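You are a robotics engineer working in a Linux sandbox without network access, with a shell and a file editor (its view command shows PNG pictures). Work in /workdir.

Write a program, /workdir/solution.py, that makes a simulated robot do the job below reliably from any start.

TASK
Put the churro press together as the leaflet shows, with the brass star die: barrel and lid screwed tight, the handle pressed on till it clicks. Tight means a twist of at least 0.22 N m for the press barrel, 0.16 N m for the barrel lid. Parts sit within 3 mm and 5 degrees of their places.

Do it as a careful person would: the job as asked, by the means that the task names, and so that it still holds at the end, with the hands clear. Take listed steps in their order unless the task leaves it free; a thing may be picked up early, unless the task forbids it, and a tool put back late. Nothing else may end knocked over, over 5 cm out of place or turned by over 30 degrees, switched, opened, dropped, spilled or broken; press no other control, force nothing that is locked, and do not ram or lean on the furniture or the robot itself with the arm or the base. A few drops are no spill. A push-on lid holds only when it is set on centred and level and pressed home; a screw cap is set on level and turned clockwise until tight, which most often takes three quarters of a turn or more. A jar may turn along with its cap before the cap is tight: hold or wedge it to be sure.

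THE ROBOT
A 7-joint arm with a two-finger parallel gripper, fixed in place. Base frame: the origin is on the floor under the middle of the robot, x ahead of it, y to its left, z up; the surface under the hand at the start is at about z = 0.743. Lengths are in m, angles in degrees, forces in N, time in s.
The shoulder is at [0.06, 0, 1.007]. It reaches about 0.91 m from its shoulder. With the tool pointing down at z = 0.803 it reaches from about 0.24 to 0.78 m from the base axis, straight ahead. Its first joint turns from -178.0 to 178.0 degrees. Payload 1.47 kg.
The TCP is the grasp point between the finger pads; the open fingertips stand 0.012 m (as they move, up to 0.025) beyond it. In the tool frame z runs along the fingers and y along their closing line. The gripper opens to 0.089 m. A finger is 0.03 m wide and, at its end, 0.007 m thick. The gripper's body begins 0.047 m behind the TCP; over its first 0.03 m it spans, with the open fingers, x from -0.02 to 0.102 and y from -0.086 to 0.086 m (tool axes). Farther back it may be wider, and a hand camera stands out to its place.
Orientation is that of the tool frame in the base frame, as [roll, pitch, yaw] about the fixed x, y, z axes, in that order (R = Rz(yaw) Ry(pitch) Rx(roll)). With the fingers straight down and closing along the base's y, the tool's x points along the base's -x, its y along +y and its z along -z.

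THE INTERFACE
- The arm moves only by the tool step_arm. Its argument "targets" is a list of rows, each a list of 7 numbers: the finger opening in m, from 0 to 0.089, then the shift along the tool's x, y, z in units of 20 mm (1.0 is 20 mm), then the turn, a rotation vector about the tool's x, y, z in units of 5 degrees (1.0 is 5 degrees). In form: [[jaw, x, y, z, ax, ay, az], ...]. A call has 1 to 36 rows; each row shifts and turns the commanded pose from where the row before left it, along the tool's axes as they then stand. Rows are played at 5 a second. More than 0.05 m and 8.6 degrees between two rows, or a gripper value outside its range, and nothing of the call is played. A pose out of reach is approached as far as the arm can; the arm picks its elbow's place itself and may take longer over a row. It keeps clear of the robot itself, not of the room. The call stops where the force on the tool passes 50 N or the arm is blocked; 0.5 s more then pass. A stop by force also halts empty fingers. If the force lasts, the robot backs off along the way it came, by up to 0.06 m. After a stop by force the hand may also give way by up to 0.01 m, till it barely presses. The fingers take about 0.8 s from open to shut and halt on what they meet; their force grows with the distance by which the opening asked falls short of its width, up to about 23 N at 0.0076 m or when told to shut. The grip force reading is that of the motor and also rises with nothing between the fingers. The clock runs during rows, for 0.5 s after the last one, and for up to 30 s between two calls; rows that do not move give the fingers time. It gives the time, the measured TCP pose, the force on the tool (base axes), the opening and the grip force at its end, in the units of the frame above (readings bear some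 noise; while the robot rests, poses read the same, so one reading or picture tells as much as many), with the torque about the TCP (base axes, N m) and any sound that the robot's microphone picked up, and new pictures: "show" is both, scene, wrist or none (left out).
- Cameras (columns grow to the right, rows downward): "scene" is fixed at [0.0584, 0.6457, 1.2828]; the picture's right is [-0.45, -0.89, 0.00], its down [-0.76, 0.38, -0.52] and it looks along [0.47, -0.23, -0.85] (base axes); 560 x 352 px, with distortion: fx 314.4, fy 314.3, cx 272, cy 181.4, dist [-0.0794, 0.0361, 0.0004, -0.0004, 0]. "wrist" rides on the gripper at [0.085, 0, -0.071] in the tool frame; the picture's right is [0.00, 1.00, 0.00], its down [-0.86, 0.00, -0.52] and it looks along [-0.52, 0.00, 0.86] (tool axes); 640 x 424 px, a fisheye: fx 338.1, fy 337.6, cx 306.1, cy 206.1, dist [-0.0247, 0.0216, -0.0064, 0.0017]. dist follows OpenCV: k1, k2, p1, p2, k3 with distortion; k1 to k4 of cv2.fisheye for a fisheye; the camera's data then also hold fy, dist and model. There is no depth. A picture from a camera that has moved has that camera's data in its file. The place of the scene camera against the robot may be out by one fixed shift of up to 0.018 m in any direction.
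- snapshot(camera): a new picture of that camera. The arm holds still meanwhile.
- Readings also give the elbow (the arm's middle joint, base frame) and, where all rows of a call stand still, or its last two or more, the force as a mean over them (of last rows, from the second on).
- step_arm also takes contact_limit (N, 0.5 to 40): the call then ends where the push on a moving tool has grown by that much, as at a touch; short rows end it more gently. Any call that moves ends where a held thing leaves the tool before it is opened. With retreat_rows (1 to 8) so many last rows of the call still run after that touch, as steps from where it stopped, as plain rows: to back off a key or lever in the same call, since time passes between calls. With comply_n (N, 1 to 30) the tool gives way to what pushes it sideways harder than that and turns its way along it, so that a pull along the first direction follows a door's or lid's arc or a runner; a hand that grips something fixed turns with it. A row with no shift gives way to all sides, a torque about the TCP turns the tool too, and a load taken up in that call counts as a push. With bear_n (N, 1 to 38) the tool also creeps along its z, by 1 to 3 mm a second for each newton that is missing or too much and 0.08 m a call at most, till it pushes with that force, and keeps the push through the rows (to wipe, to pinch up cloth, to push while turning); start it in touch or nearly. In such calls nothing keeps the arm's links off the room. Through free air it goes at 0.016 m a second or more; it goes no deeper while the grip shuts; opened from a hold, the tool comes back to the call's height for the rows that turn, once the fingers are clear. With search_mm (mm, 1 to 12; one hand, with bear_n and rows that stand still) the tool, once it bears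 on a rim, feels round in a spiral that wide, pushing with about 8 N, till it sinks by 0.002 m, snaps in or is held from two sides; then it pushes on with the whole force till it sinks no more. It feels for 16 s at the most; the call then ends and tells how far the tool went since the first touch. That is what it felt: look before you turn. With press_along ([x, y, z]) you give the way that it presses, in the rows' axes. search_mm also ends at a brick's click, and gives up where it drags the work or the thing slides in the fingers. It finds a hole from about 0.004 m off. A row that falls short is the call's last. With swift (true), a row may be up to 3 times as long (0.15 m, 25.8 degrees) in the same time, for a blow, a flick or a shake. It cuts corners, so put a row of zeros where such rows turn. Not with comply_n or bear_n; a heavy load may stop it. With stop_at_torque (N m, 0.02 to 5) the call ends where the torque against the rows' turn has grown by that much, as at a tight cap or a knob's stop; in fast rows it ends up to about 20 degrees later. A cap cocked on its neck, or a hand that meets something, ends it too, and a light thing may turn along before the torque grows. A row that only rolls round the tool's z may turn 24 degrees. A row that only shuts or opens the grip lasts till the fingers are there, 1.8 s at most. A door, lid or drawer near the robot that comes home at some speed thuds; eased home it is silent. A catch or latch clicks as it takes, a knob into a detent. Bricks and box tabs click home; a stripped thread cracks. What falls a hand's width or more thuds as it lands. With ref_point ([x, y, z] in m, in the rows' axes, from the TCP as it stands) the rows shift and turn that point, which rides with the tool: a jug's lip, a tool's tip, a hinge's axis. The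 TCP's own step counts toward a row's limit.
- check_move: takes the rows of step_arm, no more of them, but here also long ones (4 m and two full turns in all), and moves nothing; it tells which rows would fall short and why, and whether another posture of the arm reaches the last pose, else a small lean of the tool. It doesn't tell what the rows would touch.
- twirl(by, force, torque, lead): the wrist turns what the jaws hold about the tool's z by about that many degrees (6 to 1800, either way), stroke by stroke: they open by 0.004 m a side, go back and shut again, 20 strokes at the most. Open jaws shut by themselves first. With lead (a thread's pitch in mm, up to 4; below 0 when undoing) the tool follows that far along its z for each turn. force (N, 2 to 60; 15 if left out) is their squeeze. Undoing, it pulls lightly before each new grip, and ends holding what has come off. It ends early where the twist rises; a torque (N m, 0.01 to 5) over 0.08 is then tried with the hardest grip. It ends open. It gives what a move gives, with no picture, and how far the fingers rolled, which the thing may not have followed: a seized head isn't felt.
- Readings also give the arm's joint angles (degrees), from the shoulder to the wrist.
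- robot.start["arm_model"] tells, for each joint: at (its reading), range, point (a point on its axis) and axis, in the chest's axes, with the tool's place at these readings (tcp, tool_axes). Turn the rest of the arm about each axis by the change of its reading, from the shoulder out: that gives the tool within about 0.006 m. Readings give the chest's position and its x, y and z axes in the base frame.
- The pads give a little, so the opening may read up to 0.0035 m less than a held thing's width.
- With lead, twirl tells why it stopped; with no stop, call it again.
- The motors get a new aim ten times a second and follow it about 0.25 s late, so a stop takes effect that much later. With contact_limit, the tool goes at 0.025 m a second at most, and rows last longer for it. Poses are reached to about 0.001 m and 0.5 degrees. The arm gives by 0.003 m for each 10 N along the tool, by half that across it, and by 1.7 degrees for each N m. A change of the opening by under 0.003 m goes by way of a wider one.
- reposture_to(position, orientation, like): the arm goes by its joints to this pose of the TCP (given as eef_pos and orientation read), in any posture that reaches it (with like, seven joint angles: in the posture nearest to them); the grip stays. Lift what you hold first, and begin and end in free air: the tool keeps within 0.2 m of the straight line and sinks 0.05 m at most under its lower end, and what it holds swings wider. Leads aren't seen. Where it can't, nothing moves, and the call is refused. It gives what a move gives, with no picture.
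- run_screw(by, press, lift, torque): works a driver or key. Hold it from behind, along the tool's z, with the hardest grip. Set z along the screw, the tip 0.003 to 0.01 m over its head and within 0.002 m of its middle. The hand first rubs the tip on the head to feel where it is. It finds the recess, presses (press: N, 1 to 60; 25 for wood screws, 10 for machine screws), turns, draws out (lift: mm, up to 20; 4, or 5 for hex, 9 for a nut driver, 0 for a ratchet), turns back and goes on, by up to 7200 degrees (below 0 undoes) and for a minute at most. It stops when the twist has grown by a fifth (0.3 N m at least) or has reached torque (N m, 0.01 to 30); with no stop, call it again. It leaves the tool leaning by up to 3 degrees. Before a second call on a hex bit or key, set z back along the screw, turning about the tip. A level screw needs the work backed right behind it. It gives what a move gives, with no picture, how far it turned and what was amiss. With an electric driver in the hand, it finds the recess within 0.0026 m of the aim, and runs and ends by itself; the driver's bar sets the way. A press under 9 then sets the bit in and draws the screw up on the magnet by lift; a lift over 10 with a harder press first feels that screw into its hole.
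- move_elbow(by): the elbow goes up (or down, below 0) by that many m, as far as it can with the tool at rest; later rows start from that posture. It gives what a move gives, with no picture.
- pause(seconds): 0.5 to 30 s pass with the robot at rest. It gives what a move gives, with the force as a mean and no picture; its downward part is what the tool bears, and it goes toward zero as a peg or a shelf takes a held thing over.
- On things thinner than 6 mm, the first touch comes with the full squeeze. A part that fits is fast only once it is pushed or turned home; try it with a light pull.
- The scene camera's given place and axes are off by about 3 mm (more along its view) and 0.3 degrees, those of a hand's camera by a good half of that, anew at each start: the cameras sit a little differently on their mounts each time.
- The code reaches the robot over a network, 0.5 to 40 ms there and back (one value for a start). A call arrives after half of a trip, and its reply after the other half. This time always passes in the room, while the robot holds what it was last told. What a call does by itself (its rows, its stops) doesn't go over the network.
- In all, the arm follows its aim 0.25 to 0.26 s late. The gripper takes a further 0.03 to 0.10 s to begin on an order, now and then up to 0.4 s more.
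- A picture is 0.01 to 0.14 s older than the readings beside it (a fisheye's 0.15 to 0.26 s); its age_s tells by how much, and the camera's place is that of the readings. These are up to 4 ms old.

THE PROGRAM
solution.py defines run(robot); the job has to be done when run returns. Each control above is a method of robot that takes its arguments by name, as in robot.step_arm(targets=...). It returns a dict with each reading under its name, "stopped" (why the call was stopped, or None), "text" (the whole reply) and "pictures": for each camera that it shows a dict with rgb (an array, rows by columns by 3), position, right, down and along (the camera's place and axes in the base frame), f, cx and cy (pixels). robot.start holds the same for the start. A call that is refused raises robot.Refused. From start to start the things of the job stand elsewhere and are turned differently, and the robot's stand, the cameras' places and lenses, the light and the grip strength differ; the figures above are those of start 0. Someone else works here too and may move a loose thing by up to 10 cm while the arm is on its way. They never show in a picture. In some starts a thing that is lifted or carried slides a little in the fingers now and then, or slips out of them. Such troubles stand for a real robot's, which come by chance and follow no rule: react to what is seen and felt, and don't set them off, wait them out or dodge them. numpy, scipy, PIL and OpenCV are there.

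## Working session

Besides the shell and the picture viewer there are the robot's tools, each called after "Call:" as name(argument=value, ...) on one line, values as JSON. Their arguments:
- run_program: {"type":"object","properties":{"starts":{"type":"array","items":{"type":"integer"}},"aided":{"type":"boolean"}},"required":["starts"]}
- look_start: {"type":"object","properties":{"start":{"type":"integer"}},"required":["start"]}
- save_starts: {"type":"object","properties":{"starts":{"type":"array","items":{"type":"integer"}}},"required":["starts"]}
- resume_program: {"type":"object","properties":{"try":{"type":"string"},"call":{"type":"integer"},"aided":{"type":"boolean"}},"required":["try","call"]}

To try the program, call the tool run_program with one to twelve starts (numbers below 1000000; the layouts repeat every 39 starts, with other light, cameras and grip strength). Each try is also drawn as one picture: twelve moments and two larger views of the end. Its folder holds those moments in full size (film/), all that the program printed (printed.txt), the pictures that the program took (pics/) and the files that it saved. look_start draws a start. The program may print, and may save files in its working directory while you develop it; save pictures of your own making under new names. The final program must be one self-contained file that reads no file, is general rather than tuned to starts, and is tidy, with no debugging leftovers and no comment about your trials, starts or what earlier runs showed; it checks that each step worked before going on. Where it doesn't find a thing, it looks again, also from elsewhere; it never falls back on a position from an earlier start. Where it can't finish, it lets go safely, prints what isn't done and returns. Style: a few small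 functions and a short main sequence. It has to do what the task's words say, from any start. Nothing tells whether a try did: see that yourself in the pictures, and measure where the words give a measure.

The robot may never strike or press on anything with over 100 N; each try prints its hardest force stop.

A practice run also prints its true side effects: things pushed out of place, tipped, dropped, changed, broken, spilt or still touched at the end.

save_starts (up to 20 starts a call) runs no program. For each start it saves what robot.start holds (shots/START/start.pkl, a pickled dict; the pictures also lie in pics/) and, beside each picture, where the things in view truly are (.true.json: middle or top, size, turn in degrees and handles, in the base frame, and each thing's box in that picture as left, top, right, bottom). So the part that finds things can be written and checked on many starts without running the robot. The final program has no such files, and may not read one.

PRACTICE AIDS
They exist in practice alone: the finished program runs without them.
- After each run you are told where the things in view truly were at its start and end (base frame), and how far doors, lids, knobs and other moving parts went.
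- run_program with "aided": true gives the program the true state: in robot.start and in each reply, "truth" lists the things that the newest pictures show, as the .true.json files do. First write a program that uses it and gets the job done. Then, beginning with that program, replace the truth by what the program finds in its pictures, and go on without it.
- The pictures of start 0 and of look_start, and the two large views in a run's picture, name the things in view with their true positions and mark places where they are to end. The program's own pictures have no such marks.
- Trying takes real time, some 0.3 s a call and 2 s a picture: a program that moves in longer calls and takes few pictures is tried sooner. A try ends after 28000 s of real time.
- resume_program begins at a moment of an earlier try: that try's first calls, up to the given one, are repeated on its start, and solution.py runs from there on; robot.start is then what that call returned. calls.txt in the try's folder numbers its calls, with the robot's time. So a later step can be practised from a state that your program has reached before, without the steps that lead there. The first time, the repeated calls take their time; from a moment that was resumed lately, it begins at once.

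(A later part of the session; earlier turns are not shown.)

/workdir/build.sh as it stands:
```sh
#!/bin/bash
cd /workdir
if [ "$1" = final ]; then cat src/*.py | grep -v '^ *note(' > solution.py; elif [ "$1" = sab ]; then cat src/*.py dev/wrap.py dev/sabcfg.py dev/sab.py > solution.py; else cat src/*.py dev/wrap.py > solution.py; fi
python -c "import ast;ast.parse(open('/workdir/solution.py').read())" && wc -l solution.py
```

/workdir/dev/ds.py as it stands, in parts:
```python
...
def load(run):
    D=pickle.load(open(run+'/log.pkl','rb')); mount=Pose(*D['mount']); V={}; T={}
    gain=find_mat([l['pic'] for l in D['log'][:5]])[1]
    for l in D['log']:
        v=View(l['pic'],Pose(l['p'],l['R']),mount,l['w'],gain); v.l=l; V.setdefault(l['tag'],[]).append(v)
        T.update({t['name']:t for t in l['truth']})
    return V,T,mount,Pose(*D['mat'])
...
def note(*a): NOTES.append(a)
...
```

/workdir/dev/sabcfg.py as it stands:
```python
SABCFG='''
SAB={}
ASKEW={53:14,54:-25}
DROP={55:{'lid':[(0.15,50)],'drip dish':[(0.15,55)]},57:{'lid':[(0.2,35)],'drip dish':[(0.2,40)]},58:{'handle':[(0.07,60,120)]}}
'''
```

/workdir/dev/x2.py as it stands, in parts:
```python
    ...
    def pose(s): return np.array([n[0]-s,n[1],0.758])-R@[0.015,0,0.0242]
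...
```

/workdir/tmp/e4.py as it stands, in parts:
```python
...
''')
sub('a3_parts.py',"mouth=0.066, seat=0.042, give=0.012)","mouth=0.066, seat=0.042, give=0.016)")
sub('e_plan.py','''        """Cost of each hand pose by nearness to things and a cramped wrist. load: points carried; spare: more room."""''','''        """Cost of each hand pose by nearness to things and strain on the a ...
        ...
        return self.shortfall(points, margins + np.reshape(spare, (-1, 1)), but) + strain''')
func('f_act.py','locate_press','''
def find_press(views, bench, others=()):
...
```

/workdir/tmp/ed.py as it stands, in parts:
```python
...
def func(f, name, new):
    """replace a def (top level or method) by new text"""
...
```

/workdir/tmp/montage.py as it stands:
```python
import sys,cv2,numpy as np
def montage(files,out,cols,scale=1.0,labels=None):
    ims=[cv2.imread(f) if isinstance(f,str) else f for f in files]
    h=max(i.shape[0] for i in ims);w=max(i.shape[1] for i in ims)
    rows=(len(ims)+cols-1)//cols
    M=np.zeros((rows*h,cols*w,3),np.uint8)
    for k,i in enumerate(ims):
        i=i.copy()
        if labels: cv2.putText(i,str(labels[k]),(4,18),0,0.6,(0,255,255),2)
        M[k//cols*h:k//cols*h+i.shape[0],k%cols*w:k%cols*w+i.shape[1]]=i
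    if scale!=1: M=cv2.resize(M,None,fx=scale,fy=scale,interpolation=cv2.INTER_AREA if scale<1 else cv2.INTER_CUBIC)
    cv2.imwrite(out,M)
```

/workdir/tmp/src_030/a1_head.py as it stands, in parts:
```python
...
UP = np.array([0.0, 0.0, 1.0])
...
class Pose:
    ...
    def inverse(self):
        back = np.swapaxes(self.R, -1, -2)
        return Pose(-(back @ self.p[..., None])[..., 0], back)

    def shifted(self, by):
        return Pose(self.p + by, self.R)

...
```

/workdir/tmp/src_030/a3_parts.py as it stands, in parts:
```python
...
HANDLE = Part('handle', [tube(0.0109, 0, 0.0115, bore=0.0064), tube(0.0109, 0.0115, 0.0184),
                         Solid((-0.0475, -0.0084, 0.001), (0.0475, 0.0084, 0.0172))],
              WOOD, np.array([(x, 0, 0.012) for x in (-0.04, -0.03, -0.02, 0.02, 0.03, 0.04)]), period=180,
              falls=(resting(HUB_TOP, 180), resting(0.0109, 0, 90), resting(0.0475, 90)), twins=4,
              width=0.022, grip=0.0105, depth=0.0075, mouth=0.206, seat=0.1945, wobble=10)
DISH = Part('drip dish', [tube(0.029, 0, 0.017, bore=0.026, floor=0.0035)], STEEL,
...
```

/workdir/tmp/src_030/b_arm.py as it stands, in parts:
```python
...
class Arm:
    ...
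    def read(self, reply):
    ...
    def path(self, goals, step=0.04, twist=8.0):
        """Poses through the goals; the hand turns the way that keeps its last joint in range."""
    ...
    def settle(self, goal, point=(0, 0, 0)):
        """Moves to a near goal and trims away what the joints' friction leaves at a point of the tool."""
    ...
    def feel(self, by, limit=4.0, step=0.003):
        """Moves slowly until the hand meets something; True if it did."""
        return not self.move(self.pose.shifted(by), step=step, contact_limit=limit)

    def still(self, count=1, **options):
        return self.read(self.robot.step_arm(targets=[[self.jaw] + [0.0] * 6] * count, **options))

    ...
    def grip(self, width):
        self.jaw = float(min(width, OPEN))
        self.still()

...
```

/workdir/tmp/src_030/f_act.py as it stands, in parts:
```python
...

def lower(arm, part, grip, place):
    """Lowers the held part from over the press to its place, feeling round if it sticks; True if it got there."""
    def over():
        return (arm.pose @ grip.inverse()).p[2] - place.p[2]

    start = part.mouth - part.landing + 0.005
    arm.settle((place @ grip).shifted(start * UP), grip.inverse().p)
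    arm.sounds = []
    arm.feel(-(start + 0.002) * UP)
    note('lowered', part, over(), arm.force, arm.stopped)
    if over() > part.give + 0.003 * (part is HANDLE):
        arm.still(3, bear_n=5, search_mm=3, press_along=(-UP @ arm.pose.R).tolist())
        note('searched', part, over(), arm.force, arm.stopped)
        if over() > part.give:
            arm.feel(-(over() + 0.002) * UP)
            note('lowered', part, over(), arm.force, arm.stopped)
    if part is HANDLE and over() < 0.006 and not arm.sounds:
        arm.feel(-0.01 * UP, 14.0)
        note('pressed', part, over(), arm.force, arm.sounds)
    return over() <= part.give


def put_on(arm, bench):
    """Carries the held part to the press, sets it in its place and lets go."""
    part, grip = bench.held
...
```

View /workdir/runs/031_start195/film/09_1261s.png

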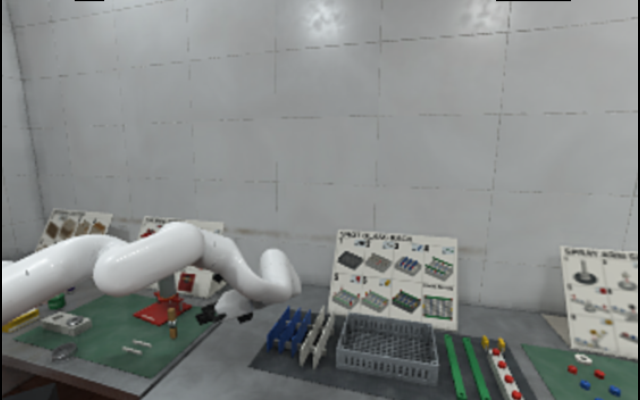

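```bash
cd /workdir; cat > tmp/strip.py <<'E'
import sys,glob,os,cv2,numpy as np,json
run=sys.argv[1]; lo,hi=int(sys.argv[2]),int(sys.argv[3]); cols=int(sys.argv[4]) if len(sys.argv)>4 else 7; w=1400//cols
fs=sorted(glob.glob(f'/workdir/runs/{run}/pics/*_wrist.png'),key=lambda f:int(os.path.basename(f).split('_')[0]))[1:]
sn=[l.split() for l in open(f'/workdir/runs/{run}/calls.txt') if 'snapshot' in l]
ims=[]
for f,s in zip(fs,sn):
    if lo<=int(s[0])<=hi:
        im=cv2.resize(cv2.imread(f),(w,w*424//640),interpolation=cv2.INTER_AREA); cv2.putText(im,f'{s[0]} {float(s[1]):.0f}s',(2,12),0,0.42,(0,255,255),1); ims.append(im)
while len(ims)%cols: ims.append(ims[0]*0)
cv2.imwrite('/workdir/tmp/a.png',np.vstack([np.hstack(ims[i:i+cols]) for i in range(0,len(ims),cols)])); print(len(fs),len(sn),len(ims))
E
python tmp/strip.py 031_start195 870 1203 7
```

```text
135 135 42
```

View /workdir/tmp/a.png

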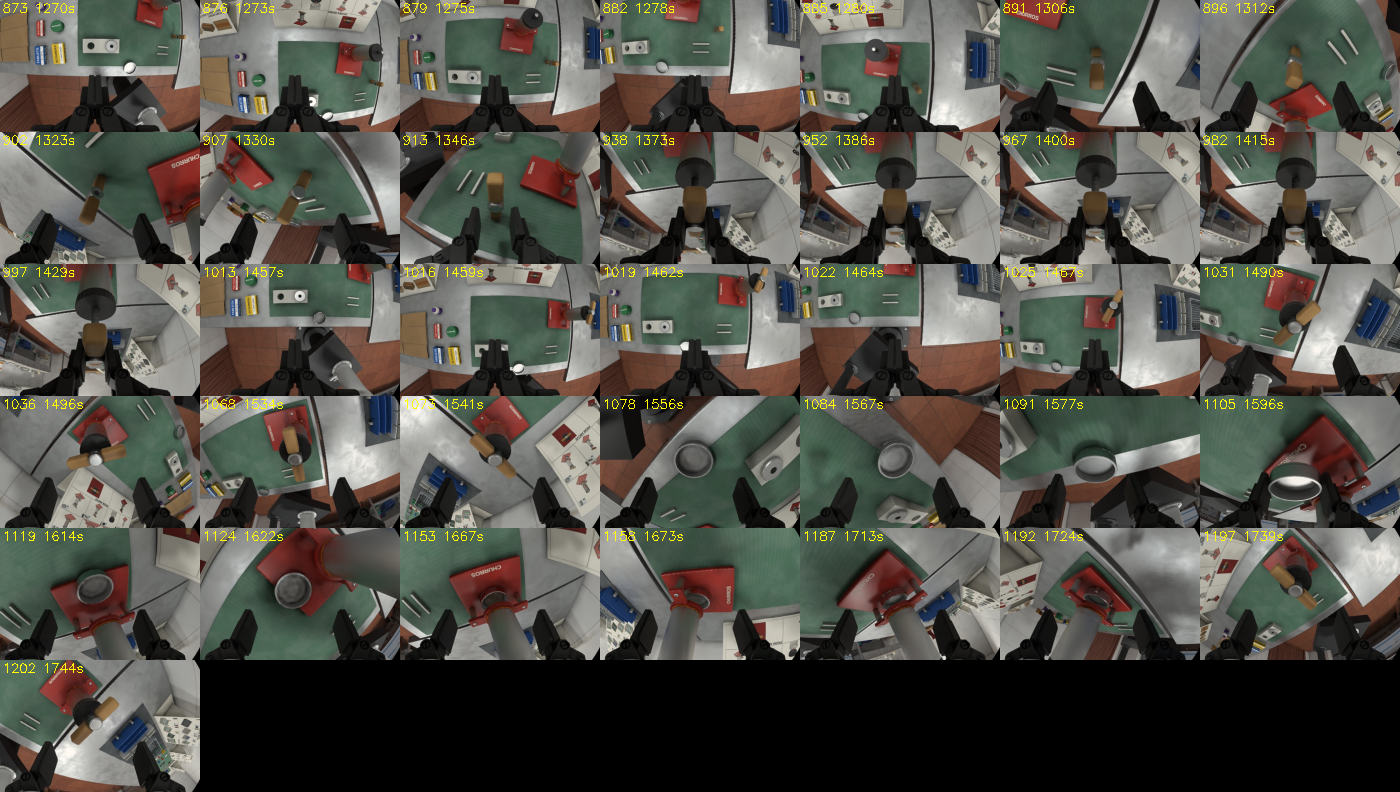

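```bash
cd /workdir; awk '$1>=930 && $1<=1013' runs/031_start195/calls.txt | awk '{printf "%s:%s:%s ", $1,$2,substr($4,1,5)}'; cat > tmp/p195.py <<'E'
exec(open('/workdir/dev/ds.py').read())
import json
run='031_start195'
fs=sorted(glob.glob(f'/workdir/runs/{run}/pics/*_wrist.png'),key=lambda f:int(os.path.basename(f).split('_')[0]))[1:]
sn=[l.split() for l in open(f'/workdir/runs/{run}/calls.txt') if 'snapshot' in l]
ims=[]
for f,s in zip(fs,sn):
    if int(s[0]) in (913,938,952,967,982,997):
        j=json.load(open(f[:-3]+'json')); print(s[0],j['position'],j['along'],j['down'])
        ims.append(cv2.resize(cv2.imread(f)[40:340,200:430],None,fx=2,fy=2,interpolation=cv2.INTER_CUBIC))
cv2.imwrite('/workdir/tmp/a.png',np.vstack([np.hstack(ims[:3]),np.hstack(ims[3:])]))
E
python tmp/p195.py
```

```text
930:1361.5:step_ 931:1362.6:step_ 932:1364.3:step_ 933:1365.5:move_ 934:1365.6:check 935:1371.9:step_ 936:1372.6:step_ 937:1373.3:step_ 938:1373.3:snaps 939:1375.8:step_ 940:1376.6:step_ 941:1377.3:step_ 942:1378.0:step_ 943:1378.7:step_ 944:1379.4:step_ 945:1380.1:step_ 946:1380.8:step_ 947:1382.9:step_ 948:1383.0:check 949:1384.7:step_ 950:1385.4:step_ 951:1386.1:step_ 952:1386.1:snaps 953:1388.6:step_ 954:1389.3:step_ 955:1390.0:step_ 956:1390.7:step_ 957:1391.5:step_ 958:1392.2:step_ 959:1392.9:step_ 960:1393.6:step_ 961:1395.6:step_ 962:1396.9:step_ 963:1397.0:check 964:1398.7:step_ 965:1399.8:step_ 966:1400.5:step_ 967:1400.5:snaps 968:1403.0:step_ 969:1403.7:step_ 970:1404.4:step_ 971:1405.1:step_ 972:1405.8:step_ 973:1406.6:step_ 974:1407.3:step_ 975:1408.0:step_ 976:1410.0:step_ 977:1411.3:step_ 978:1411.5:check 979:1413.2:step_ 980:1414.1:step_ 981:1414.8:step_ 982:1414.8:snaps 983:1417.2:step_ 984:1417.9:step_ 985:1418.8:step_ 986:1419.5:step_ 987:1420.2:step_ 988:1420.9:step_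 989:1421.6:step_ 990:1422.4:step_ 991:1424.4:step_ 992:1426.0:step_ 993:1426.1:check 994:1427.8:step_ 995:1428.5:step_ 996:1429.2:step_ 997:1429.2:snaps 998:1431.8:step_ 999:1432.5:step_ 1000:1433.2:step_ 1001:1435.3:step_ 1002:1436.6:step_ 1003:1437.0:check 1004:1441.9:step_ 1005:1443.0:step_ 1006:1444.4:step_ 1007:1445.9:step_ 1008:1449.8:step_ 1009:1451.3:step_ 1010:1452.2:step_ 1011:1456.1:step_ 1012:1456.8:step_ 1013:1456.8:snaps 913 [0.5098, 0.2401, 0.9172] [-0.5235, 0.2691, -0.8085] [0.7128, -0.3817, -0.5885]
938 [0.3714, 0.5563, 1.0376] [0.4755, -0.6529, -0.5896] [0.3434, -0.4793, 0.8077]
952 [0.369, 0.5588, 1.027] [0.4936, -0.6832, -0.5383] [0.3258, -0.4285, 0.8428]
967 [0.3669, 0.5598, 1.0215] [0.5144, -0.7027, -0.4916] [0.297, -0.3918, 0.8708]
982 [0.3669, 0.5609, 1.0254] [0.5002, -0.6897, -0.5236] [0.3152, -0.4181, 0.8519]
997 [0.3676, 0.5614, 1.0214] [0.5057, -0.7084, -0.4925] [0.2897, -0.3983, 0.8703]
```

View /workdir/tmp/a.png

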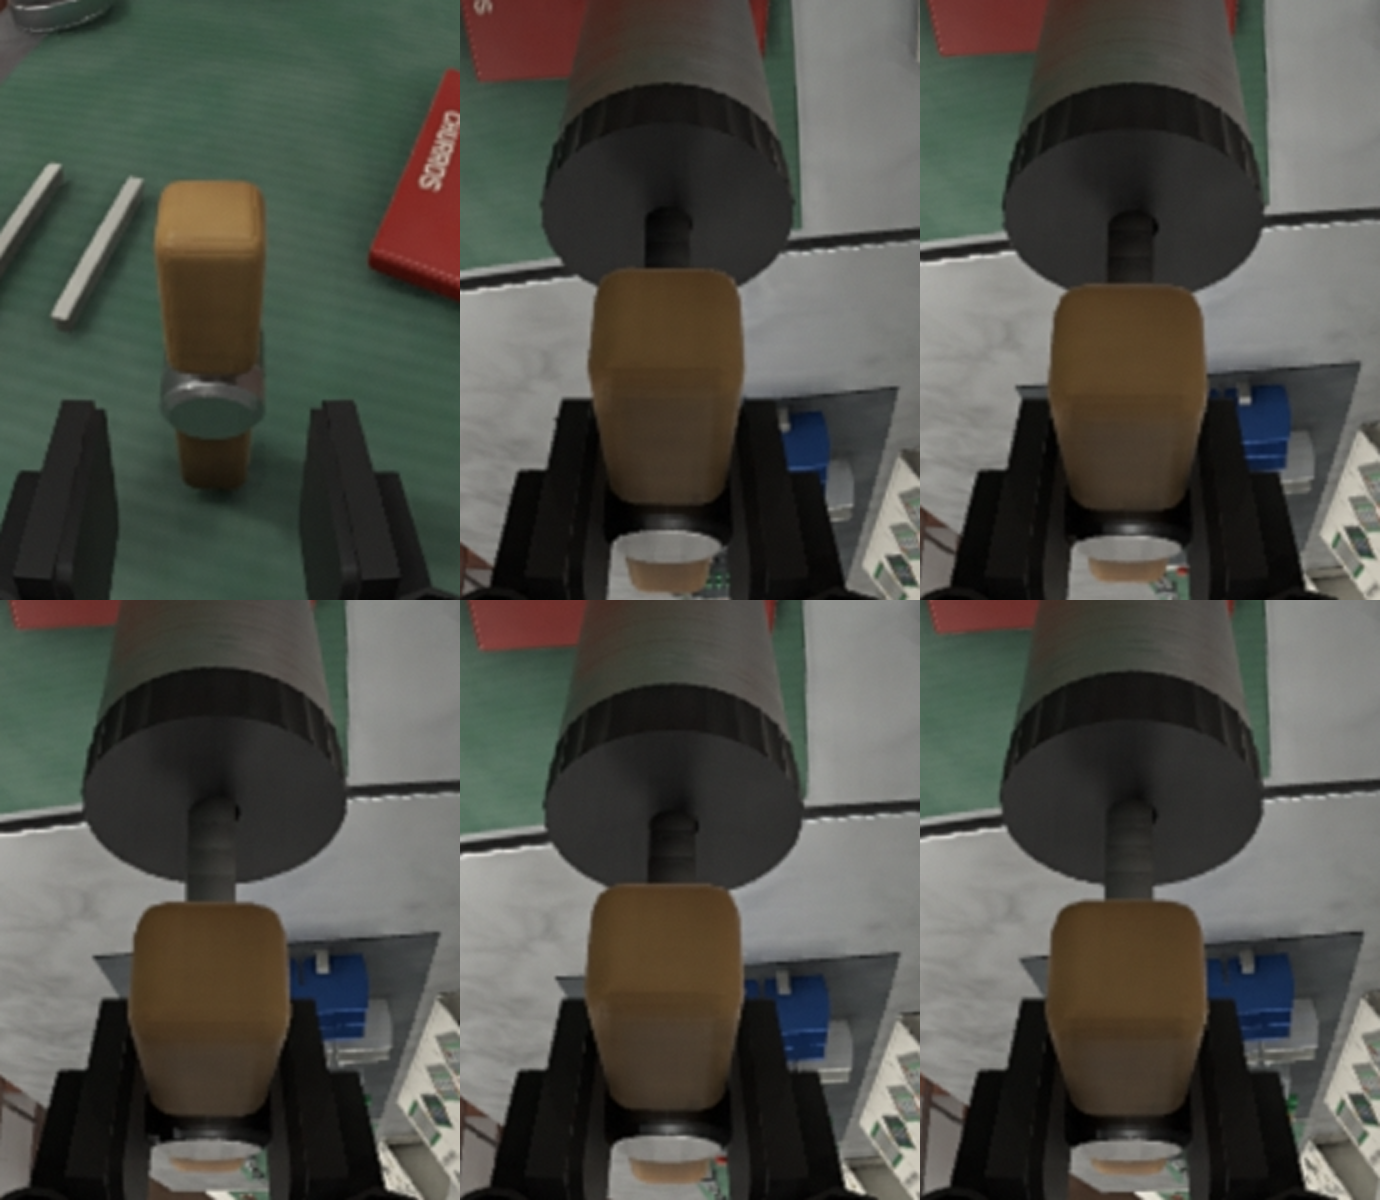

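```bash
cd /workdir; grep -hE "lowered handle|pressed handle|searched handle" runs/0[23]*/notes.txt | awk '{print $3,$5}' | sort -k1,1 -k2,2g | awk '{a[$1]=a[$1]" "sprintf("%.1f",$2*1000)} END{for(k in a)print k,a[k]}' | fold -w 200; grep -h heard runs/0[23]*/notes.txt | awk '{$1="";$2="";print}' | sort | uniq -c; python tmp/strip.py 031_start195 40 330 7;  awk '$1>=95 && $1<=260' runs/031_start195/calls.txt | awk '{printf "%s:%s:%s ", $1,$2,substr($4,1,2)}'
```

```text
lowered  -1.0 -0.9 -0.8 -0.6 -0.6 -0.5 -0.3 -0.3 -0.3 -0.2 -0.2 -0.1 -0.1 -0.1 -0.0 0.0 0.1 0.1 0.2 0.2 0.2 0.3 0.3 0.3 0.3 0.3 0.4 0.4 0.4 0.4 0.5 0.5 0.6 0.6 0.6 0.6 0.7 0.7 0.7 0.7 0.7 0.8 0.8 0.8 
0.8 0.8 0.9 0.9 0.9 1.0 1.1 1.1 1.2 1.2 1.3 1.4 1.4 1.5 1.6 1.9 12.3 12.4 13.0 13.1 13.8 14.4 14.4 14.5 14.5 14.5 14.6 14.6 14.7 14.7 14.8 14.8 14.8 14.8 14.8 14.8 14.9 15.0 15.2 15.6 15.7 15.8 15.9 1
5.9 16.0
searched  0.6 0.7 13.0 13.8 14.3 14.4 14.5 14.6 14.7 14.8 14.8 15.0 15.7 15.7 15.9
pressed  -5.0 -3.8 -2.5 -2.5 -2.4 -1.7 -1.0 -0.8 -0.3
     60   heard snap
     31   heard thud
      1   heard thud, thud
      1   heard thud, thud, thud
135 135 35
95:138.6:st 96:139.3:st 97:140.0:st 98:140.8:st 99:141.5:st 100:144.4:st 101:145.1:st 102:145.8:st 103:146.5:st 104:147.2:st 105:147.9:st 106:148.6:st 107:149.3:st 108:150.1:st 109:151.7:st 110:153.4:st 111:153.5:ch 112:156.8:st 113:157.5:st 114:158.2:st 115:158.2:sn 116:160.0:st 117:160.8:st 118:161.5:st 119:162.2:st 120:163.0:st 121:163.7:st 122:164.4:st 123:165.1:st 124:166.7:st 125:183.8:st 126:184.8:st 127:184.9:ch 128:186.6:st 129:187.3:st 130:188.1:st 131:188.1:sn 132:190.7:st 133:191.4:st 134:192.1:st 135:192.8:st 136:193.6:st 137:194.3:st 138:195.0:st 139:195.7:st 140:197.0:st 141:214.1:st 142:215.1:st 143:215.2:ch 144:216.7:st 145:217.4:st 146:218.1:st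 147:218.1:sn 148:220.6:st 149:221.3:st 150:222.0:st 151:222.7:st 152:223.4:st 153:224.1:st 154:224.8:st 155:225.5:st 156:226.6:st 157:243.7:st 158:244.7:st 159:244.9:ch 160:246.4:st 161:247.1:st 162:247.8:st 163:247.8:sn 164:250.2:st 165:250.9:st 166:251.7:st 167:252.7:st 168:269.8:st 169:270.9:st 170:271.0:ch 171:272.5:st 172:273.2:st 173:273.9:st 174:273.9:sn 175:276.6:st 176:277.3:st 177:278.0:st 178:278.7:st 179:279.4:st 180:280.1:st 181:280.8:st 182:281.5:st 183:282.6:st 184:299.7:st 185:300.7:st 186:301.0:ch 187:304.3:st 188:307.0:st 189:308.4:st 190:309.3:st 191:310.8:st 192:314.5:st 193:316.0:st 194:318.3:st 195:321.5:st 196:322.2:st 197:322.2:sn 198:323.8:st 199:324.5:st 200:324.5:sn 201:326.2:st 202:326.9:st 203:326.9:sn 204:328.7:st 205:329.4:st 206:329.4:sn 207:331.0:st 208:331.7:st 209:331.7:sn 210:339.1:st 211:339.2:ch 212:342.3:st 213:345.0:st 214:345.7:st 215:345.7:sn 216:346.1:ch 217:348.4:st 218:351.1:st 219:351.8:st 220:351.8:sn 221:352.0:ch 222:357.1:st 223:357.8:st 224:358.5:st 225:358.5:sn 226:361.0:st 227:361.1:ch 228:363.0:st 229:364.7:st 230:365.4:st 231:365.4:sn 232:366.8:st 233:367.5:st 234:368.2:st 235:368.9:st 236:369.7:st 237:370.5:st 238:371.2:st 239:371.9:st 240:374.9:st 241:375.6:st 242:376.3:st 243:377.0:st 244:377.7:st 245:378.4:st 246:379.1:st 247:379.8:st 248:380.5:st 249:382.1:st 250:383.9:st 251:384.0:ch 252:387.3:st 253:388.0:st 254:388.8:st 255:388.8:sn 256:390.4:st 257:391.1:st 258:391.8:st 259:392.5:st 260:393.2:st 
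```

View /workdir/tmp/a.png

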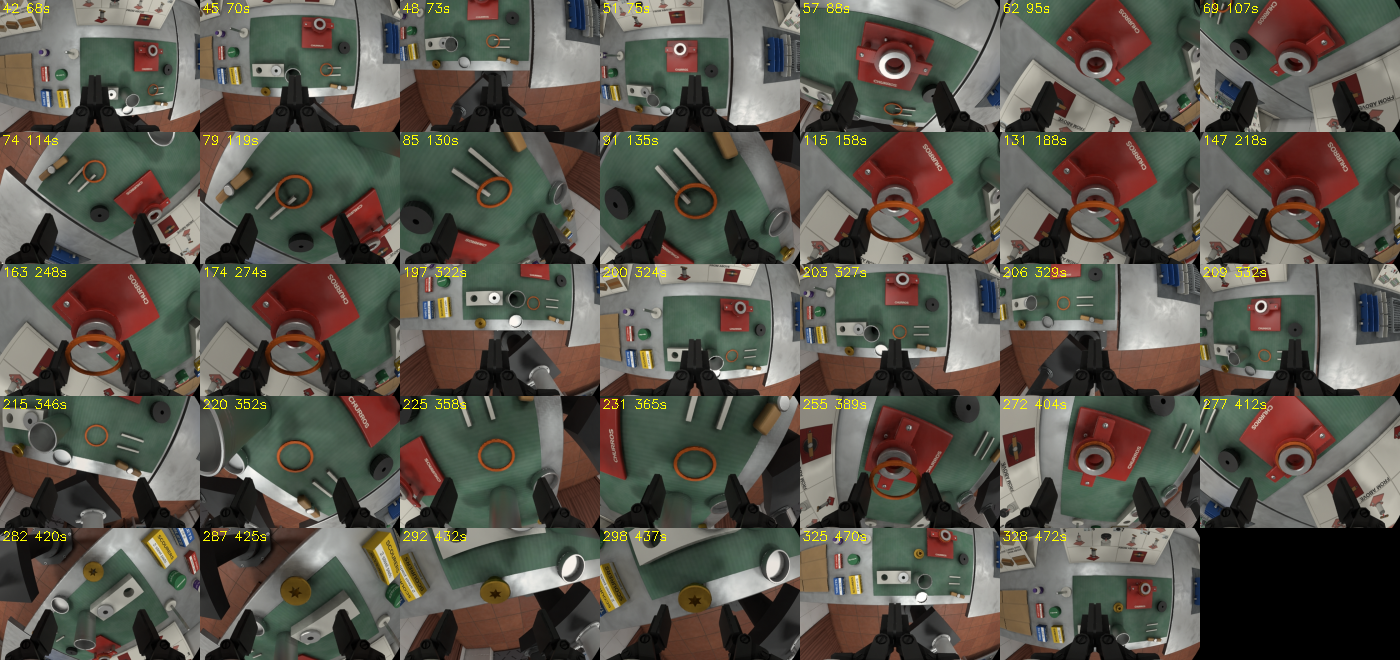

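```bash
cd /workdir; python - <<'E'
import sys; sys.path.insert(0,'/workdir/tmp'); from ed import *
func('f_act.py','lower','''def lower(arm, part, grip, place):
    """Lowers the held part from over the press to its place, feeling round if it sticks; True if it got there."""
    def over():
        return (arm.pose @ grip.inverse()).p[2] - place.p[2]

    def there():
        return over() <= part.give or (part is HANDLE and bool(arm.sounds))

    start = part.mouth - part.landing + 0.005
    arm.settle((place @ grip).shifted(start * UP), grip.inverse().p)
    arm.sounds = []
    arm.feel(-(start + 0.002) * UP)
    note('lowered', part, over(), arm.force, arm.stopped)
    if not there():
        arm.still(3, bear_n=5, search_mm=3, press_along=(-UP @ arm.pose.R).tolist())
        note('searched', part, over(), arm.force, arm.stopped)
    if not there():
        arm.feel(-(over() + 0.002) * UP)
        note('lowered', part, over(), arm.force, arm.stopped)
    if part is HANDLE and there() and not arm.sounds:
        arm.feel(-0.01 * UP, 14.0)
        note('pressed', part, over(), arm.force, arm.sounds)
    return there()
''')
sub('a3_parts.py','mouth=0.206, seat=0.1945, wobble=10)','mouth=0.206, seat=0.1945, give=0.006, wobble=10)')
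E
grep -n "give" src/*.py | cut -c1-170; for f in $(grep -l "pressed handle" runs/0[23]*/notes.txt); do echo $f; grep -B2 -A3 "pressed handle" $f | cut -c1-150; done | head -70
```

```text
src/a2_shapes.py:6:    """A box; with a bore given, a tube about z; with a floor's thickness too, a cup."""
src/a3_parts.py:44:    give: float = 0.002             # how far over its seat it may be let go
src/a3_parts.py:86:            width=0.059, grip=0.002, depth=0.003, mouth=0.066, seat=0.054, give=0.006)
src/a3_parts.py:90:           width=0.046, grip=0.028, depth=0.006, mouth=0.066, seat=0.042, give=0.016)
src/a3_parts.py:96:               width=0.010, grip=0.122, depth=0.012, mouth=0.168, seat=0.074, give=0.008)
src/a3_parts.py:104:              width=0.022, grip=0.0105, depth=0.0075, mouth=0.206, seat=0.1945, give=0.006, wobble=10)
src/a3_parts.py:108:            width=0.058, grip=0.0095, depth=0.0055, mouth=0.012, seat=0.012, give=0.003, least=0.33)
src/c_view.py:11:    """Pixels of points given in the camera's frame."""
src/d_survey.py:23:    """The mat's pose (x away from the robot) and the gains that give it its usual colour, or None."""
src/e_plan.py:136:                          for rise in (part.give, part.mouth - part.landing + 0.008))
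src/f_act.py:6:    """Takes the hand to the goal, gently at the end; if there is no way, bars the goal and gives False."""
src/f_act.py:227:    """Goes in along the fingers and grips; if that fails, comes out again, bars the pose and gives False."""
src/f_act.py:356:        return over() <= part.give or (part is HANDLE and bool(arm.sounds))
runs/020_start13/notes.txt
639 821s heard snap
639 821s SHORT 0.008316 0.5917 [57.1, 36.4, -7.2, 69.1, 18.7, 69.1, 108.9] model roll 111.3 stretch 0
639 821s pressed handle -0.0009789 (-1.6 -2.8 11.4) ['snap']
641 824s SHORT 0.01012 0.8945 [56.5, 35.6, -7.4, 66.3, 17.8, 73.3, 109.5] model roll 111.6 stretch 0
646 829s truth wooden handle [0.423, 0.572, 0.989] -> [0.423, 0.572, 0.948] tilt 0
651 834s press 0.481 [0.4225 0.5719 0.7430 t0.0 y-63.2] err(0.2 -0.4) y-63.0
runs/024_start12/notes.txt
1187 1690s lowered handle 0.0001675 (0.5 -0.7 1.1) None
1188 1691s SHORT 0.009526 0.7271 [46.0, 45.1, 26.1, 55.9, -27.1, 82.5, -85.5] model roll -93.26 stretch 0
1188 1691s pressed handle -0.0003217 (1.1 0.7 13.5) []
1190 1694s SHORT 0.0128 0.6995 [48.0, 46.4, 25.8, 49.5, -26.9, 87.8, -86.6] model roll -93.58 stretch 0.002056
1195 1698s truth press plunger [0.43, 0.558, 0.923] -> [0.431, 0.559, 0.883] tilt 0
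1195 1698s truth wooden handle [0.429, 0.557, 0.987] -> [0.431, 0.559, 0.948] tilt 0
runs/024_start2/notes.txt
740 990s lowered handle 0.0007233 (0.8 -0.8 3.0) None
741 991s heard snap
741 991s pressed handle -0.003778 (-0.3 0.0 10.1) ['snap']
743 994s SHORT 0.007884 0.6325 [30.7, 6.8, -26.7, 105.7, 4.0, 69.1, 90.5] model roll 92.63 stretch 0
748 997s truth wooden handle [0.561, 0.048, 0.99] -> [0.561, 0.049, 0.948] tilt 0
753 1002s press 0.4528 [0.5606 0.0490 0.7430 t0.0 y-87.6] err(-0.3 0.1) y-88.0
runs/024_start5/notes.txt
477 674s lowered handle 0.0009651 (0.5 -1.5 2.6) None
478 675s heard snap
478 675s pressed handle -0.002435 (-1.5 -2.3 10.7) ['snap']
480 678s SHORT 0.008397 0.5 [73.9, 27.9, -23.1, 78.1, 11.8, 76.1, 107.4] model roll 113.5 stretch 0
485 682s truth wooden handle [0.387, 0.507, 0.99] -> [0.386, 0.507, 0.948] tilt 0
490 688s press 0.4089 [0.3864 0.5076 0.7430 t0.0 y-56.7] err(-0.5 -0.0) y-57.0
runs/024_start9/notes.txt
500 692s heard snap
500 692s SHORT 0.00852 0.4472 [70.7, 43.5, -12.4, 55.7, 8.2, 81.1, 112.9] model roll 116.7 stretch 0
500 692s pressed handle -0.0008036 (-0.8 0.1 11.2) ['snap']
502 695s SHORT 0.01123 0.4472 [69.8, 44.9, -12.1, 49.2, 8.2, 86.6, 113.2] model roll 116.7 stretch 0.004517
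507 700s truth wooden handle [0.351, 0.598, 0.989] -> [0.352, 0.599, 0.948] tilt 0
512 705s press 0.4997 [0.3518 0.5983 0.7430 t0.0 y-52.7] err(-0.1 0.2) y-53.0
runs/025_start22/notes.txt
797 1061s heard snap
797 1061s SHORT 0.007833 0.4211 [43.6, 21.2, 21.8, 91.7, -6.3, 67.7, -72.8] model roll -78.13 stretch 0
797 1061s pressed handle -0.002521 (0.2 -2.6 11.8) ['snap']
799 1063s SHORT 0.008888 0.1 [43.4, 20.3, 22.2, 88.7, -6.0, 71.6, -73.2] model roll -78.18 stretch 0
805 1068s truth wooden handle [0.327, 0.51, 0.991] -> [0.325, 0.51, 0.948] tilt 0
810 1076s press 0.5502 [0.3253 0.5100 0.7430 t0.0 y-40.0] err(0.3 -0.1) y-40.0
runs/026_start31/notes.txt
495 660s lowered handle 0.0008444 (1.0 -0.6 2.3) None
496 661s heard snap
496 661s pressed handle -0.004954 (-0.5 -0.9 8.7) ['snap']
505 671s truth wooden handle [0.384, 0.491, 0.991] -> [0.385, 0.491, 0.948] tilt 0
510 679s press 0.5951 [0.3839 0.4906 0.7432 t0.0 y-79.1] err(-0.7 -0.2) y-79.0
510 679s inspect handle 0.4956 [0.3843 0.4909 0.9370 t0.0 y100.9] err(-0.7 -0.1 -0.5) T t0 y-79.0
runs/026_start37/notes.txt
785 1073s lowered handle -0.0003075 (0.4 0.5 1.1) None
786 1074s SHORT 0.007864 0.2393 [49.7, 25.3, 1.5, 84.3, 3.4, 69.4, 94.5] model roll 94.03 stretch 0
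786 1074s pressed handle -0.002504 (-2.9 -3.9 10.7) []
788 1077s SHORT 0.009357 0.3606 [49.5, 24.8, 1.5, 80.8, 3.2, 73.8, 94.6] model roll 94.22 stretch 0
794 1082s truth press plunger [0.426, 0.477, 0.924] -> [0.427, 0.477, 0.883] tilt 0
794 1082s truth wooden handle [0.426, 0.478, 0.989] -> [0.427, 0.477, 0.948] tilt 0
runs/029_start52/notes.txt
747 1042s heard snap
747 1042s SHORT 0.009127 0.4592 [45.3, 30.7, 3.8, 83.1, 33.8, 58.0, 95.3] model roll 94.2 stretch 0
747 1042s pressed handle -0.001661 (-1.0 -3.1 12.7) ['snap']
749 1045s SHORT 0.01012 0.7776 [44.0, 28.7, 3.3, 82.7, 33.1, 61.5, 95.7] model roll 94.79 stretch 0
755 1051s truth wooden handle [0.42, 0.568, 0.989] -> [0.421, 0.568, 0.948] tilt 0
760 1056s press 0.4653 [0.4201 0.5681 0.7430 t0.0 y-62.7] err(-0.1 -0.3) y-63.0
```

```bash
cd /workdir; ./build.sh; cat dev/wrap.py | head -70
```

```text
1691 solution.py


# ================= dev wrapper
import pickle, time, traceback
TN={'seal':'barrel seal','star die':'star die','barrel':'press barrel','plunger':'press plunger','lid':'barrel lid','handle':'wooden handle','drip dish':'drip dish','stand':'churro press stand'}
DEV=dict(T={},arm=None,log=[],calls=0,t=0,f=None,last='')
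def fmt(a, part):
    if isinstance(a, Part): return a.name
    if isinstance(a, Pose):
        t=DEV['T'].get(TN.get(part.name) if part else 'churro press stand'); s='[%.4f %.4f %.4f t%.1f y%.1f]'%(*a.p,angle_between(a.axis,UP),heading(a.R[:,0]))
        if t and part: s+=' err(%.1f %.1f %.1f) T t%s y%s'%(*(a.p+a.axis*t['size'][2]/2-t['centre'])*1e3,t['tilt'],t['yaw'])
        elif t: s+=' err(%.1f %.1f) y%s'%(*(a.p-0.025*level(t['yaw']+90.)-t['centre'])[:2]*1e3,t['yaw'])
        return s
    if isinstance(a,(float,np.floating)): return '%.4g'%a
    if isinstance(a,np.ndarray): return '('+' '.join('%.1f'%v for v in (a*1e3 if abs(a).max()<0.05 else a))+')'
    return str(a).replace('stopped in row','row').replace('the force on the tool changed by as much as was asked','contact').split('; the commanded')[0][:110]
def note(*a):
    if a[0] is None: return
    part=next((x for x in a if isinstance(x,Part)),None)
    if a[0]=='twist' and DEV['last']=='twist': DEV['f'].write(' %s@%s'%a[1:]+('/%s'%DEV['yaws'].split(',')[-1] if DEV.get('yaws') else ''))
    else: DEV['f'].write('\n%d %.0fs '%(DEV['calls'],DEV['t'])+' '.join(fmt(x,part) for x in a))
    DEV['last']=a[0]; DEV['f'].flush()
class Spy:
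    def __init__(s,r): s.r=r; s.start=r.start; s.Refused=r.Refused
    def __getattr__(s,n):
        def call(**k):
            r=getattr(s.r,n)(**k); DEV['calls']+=1; DEV['t']=r.get('time',DEV['t'])
            if n=='snapshot':
                for t in r.get('truth',[]):
                    o=DEV['T'].get(t['name'])
                    if o and 'divider' not in t['name'] and np.linalg.norm(np.subtract(t['centre'],o['centre']))>0.004 and not (DEV['arm'].jaw==0 and DEV['arm'].width>0.004): note('truth',t['name'],o['centre'],'->',t['centre'],'tilt',t['tilt'])
                    DEV['T'][t['name']]=t
                a=DEV['arm']; p={k:v for k,v in r['pictures'][k['camera']].items() if k!='rgb'}
                DEV['log'].append(dict(call=DEV['calls'],pic=p,p=a.pose.p,R=a.pose.R,w=a.width,truth=r.get('truth'),mount=(a.mount.p,a.mount.R),gain=a.gain))
            elif n=='check_move':
                if r['stopped']: DEV['f'].write('\n  check: '+str(r['stopped'])[:300])
            else:
                if n=='reposture_to': note('reposture',DEV['q'],r['joint angles'])
                if abs(r['joint angles'][2])>80 and abs(DEV.get('q',[0]*7)[2])<=80: note('ELBOW',r['joint angles'])
                if r.get('heard'): note('heard',r['heard'])
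                if r['stopped'] and (not set(k)&{'contact_limit','bear_n','torque'} or 'left the tool' in r['stopped'] or k.get('contact_limit')==12): note('STOP',r['stopped'],np.array(r['eef_pos']).round(3).tolist())
                DEV['q']=r['joint angles']; DEV['yaws']=','.join('%d'%t['yaw'] for t in r.get('truth',[]) if t['name'] in('press barrel','barrel lid','churro press stand') and t['centre'][2]>0.77)
            return r
        return call
_init=Arm.__init__; _move=Arm.move; _run=run
def init(s,r): DEV['arm']=s; _init(s,r)
def move(s,*g,**k):
    ok=_move(s,*g,**k)
    e=np.linalg.norm(s.pose.p-g[-1].p); a=Rotation.from_matrix(s.pose.R.T@g[-1].R).magnitude()*57.3
    if ok and (e>0.007 or a>2): note('SHORT',e,a,DEV['q'],'model roll',float(posture(g[-1])[2]),'stretch',float(stretch(g[-1])))
    return ok
Arm.__init__=init; Arm.move=move
def run(robot):
    DEV['f']=open('notes.txt','w')
    try: _run(Spy(robot))
    except Exception: note('CRASH'); DEV['f'].write(traceback.format_exc()); print(traceback.format_exc()[-400:])
    note('end','cpu',time.process_time()); pickle.dump(DEV['log'],open('log.pkl','wb'))
```

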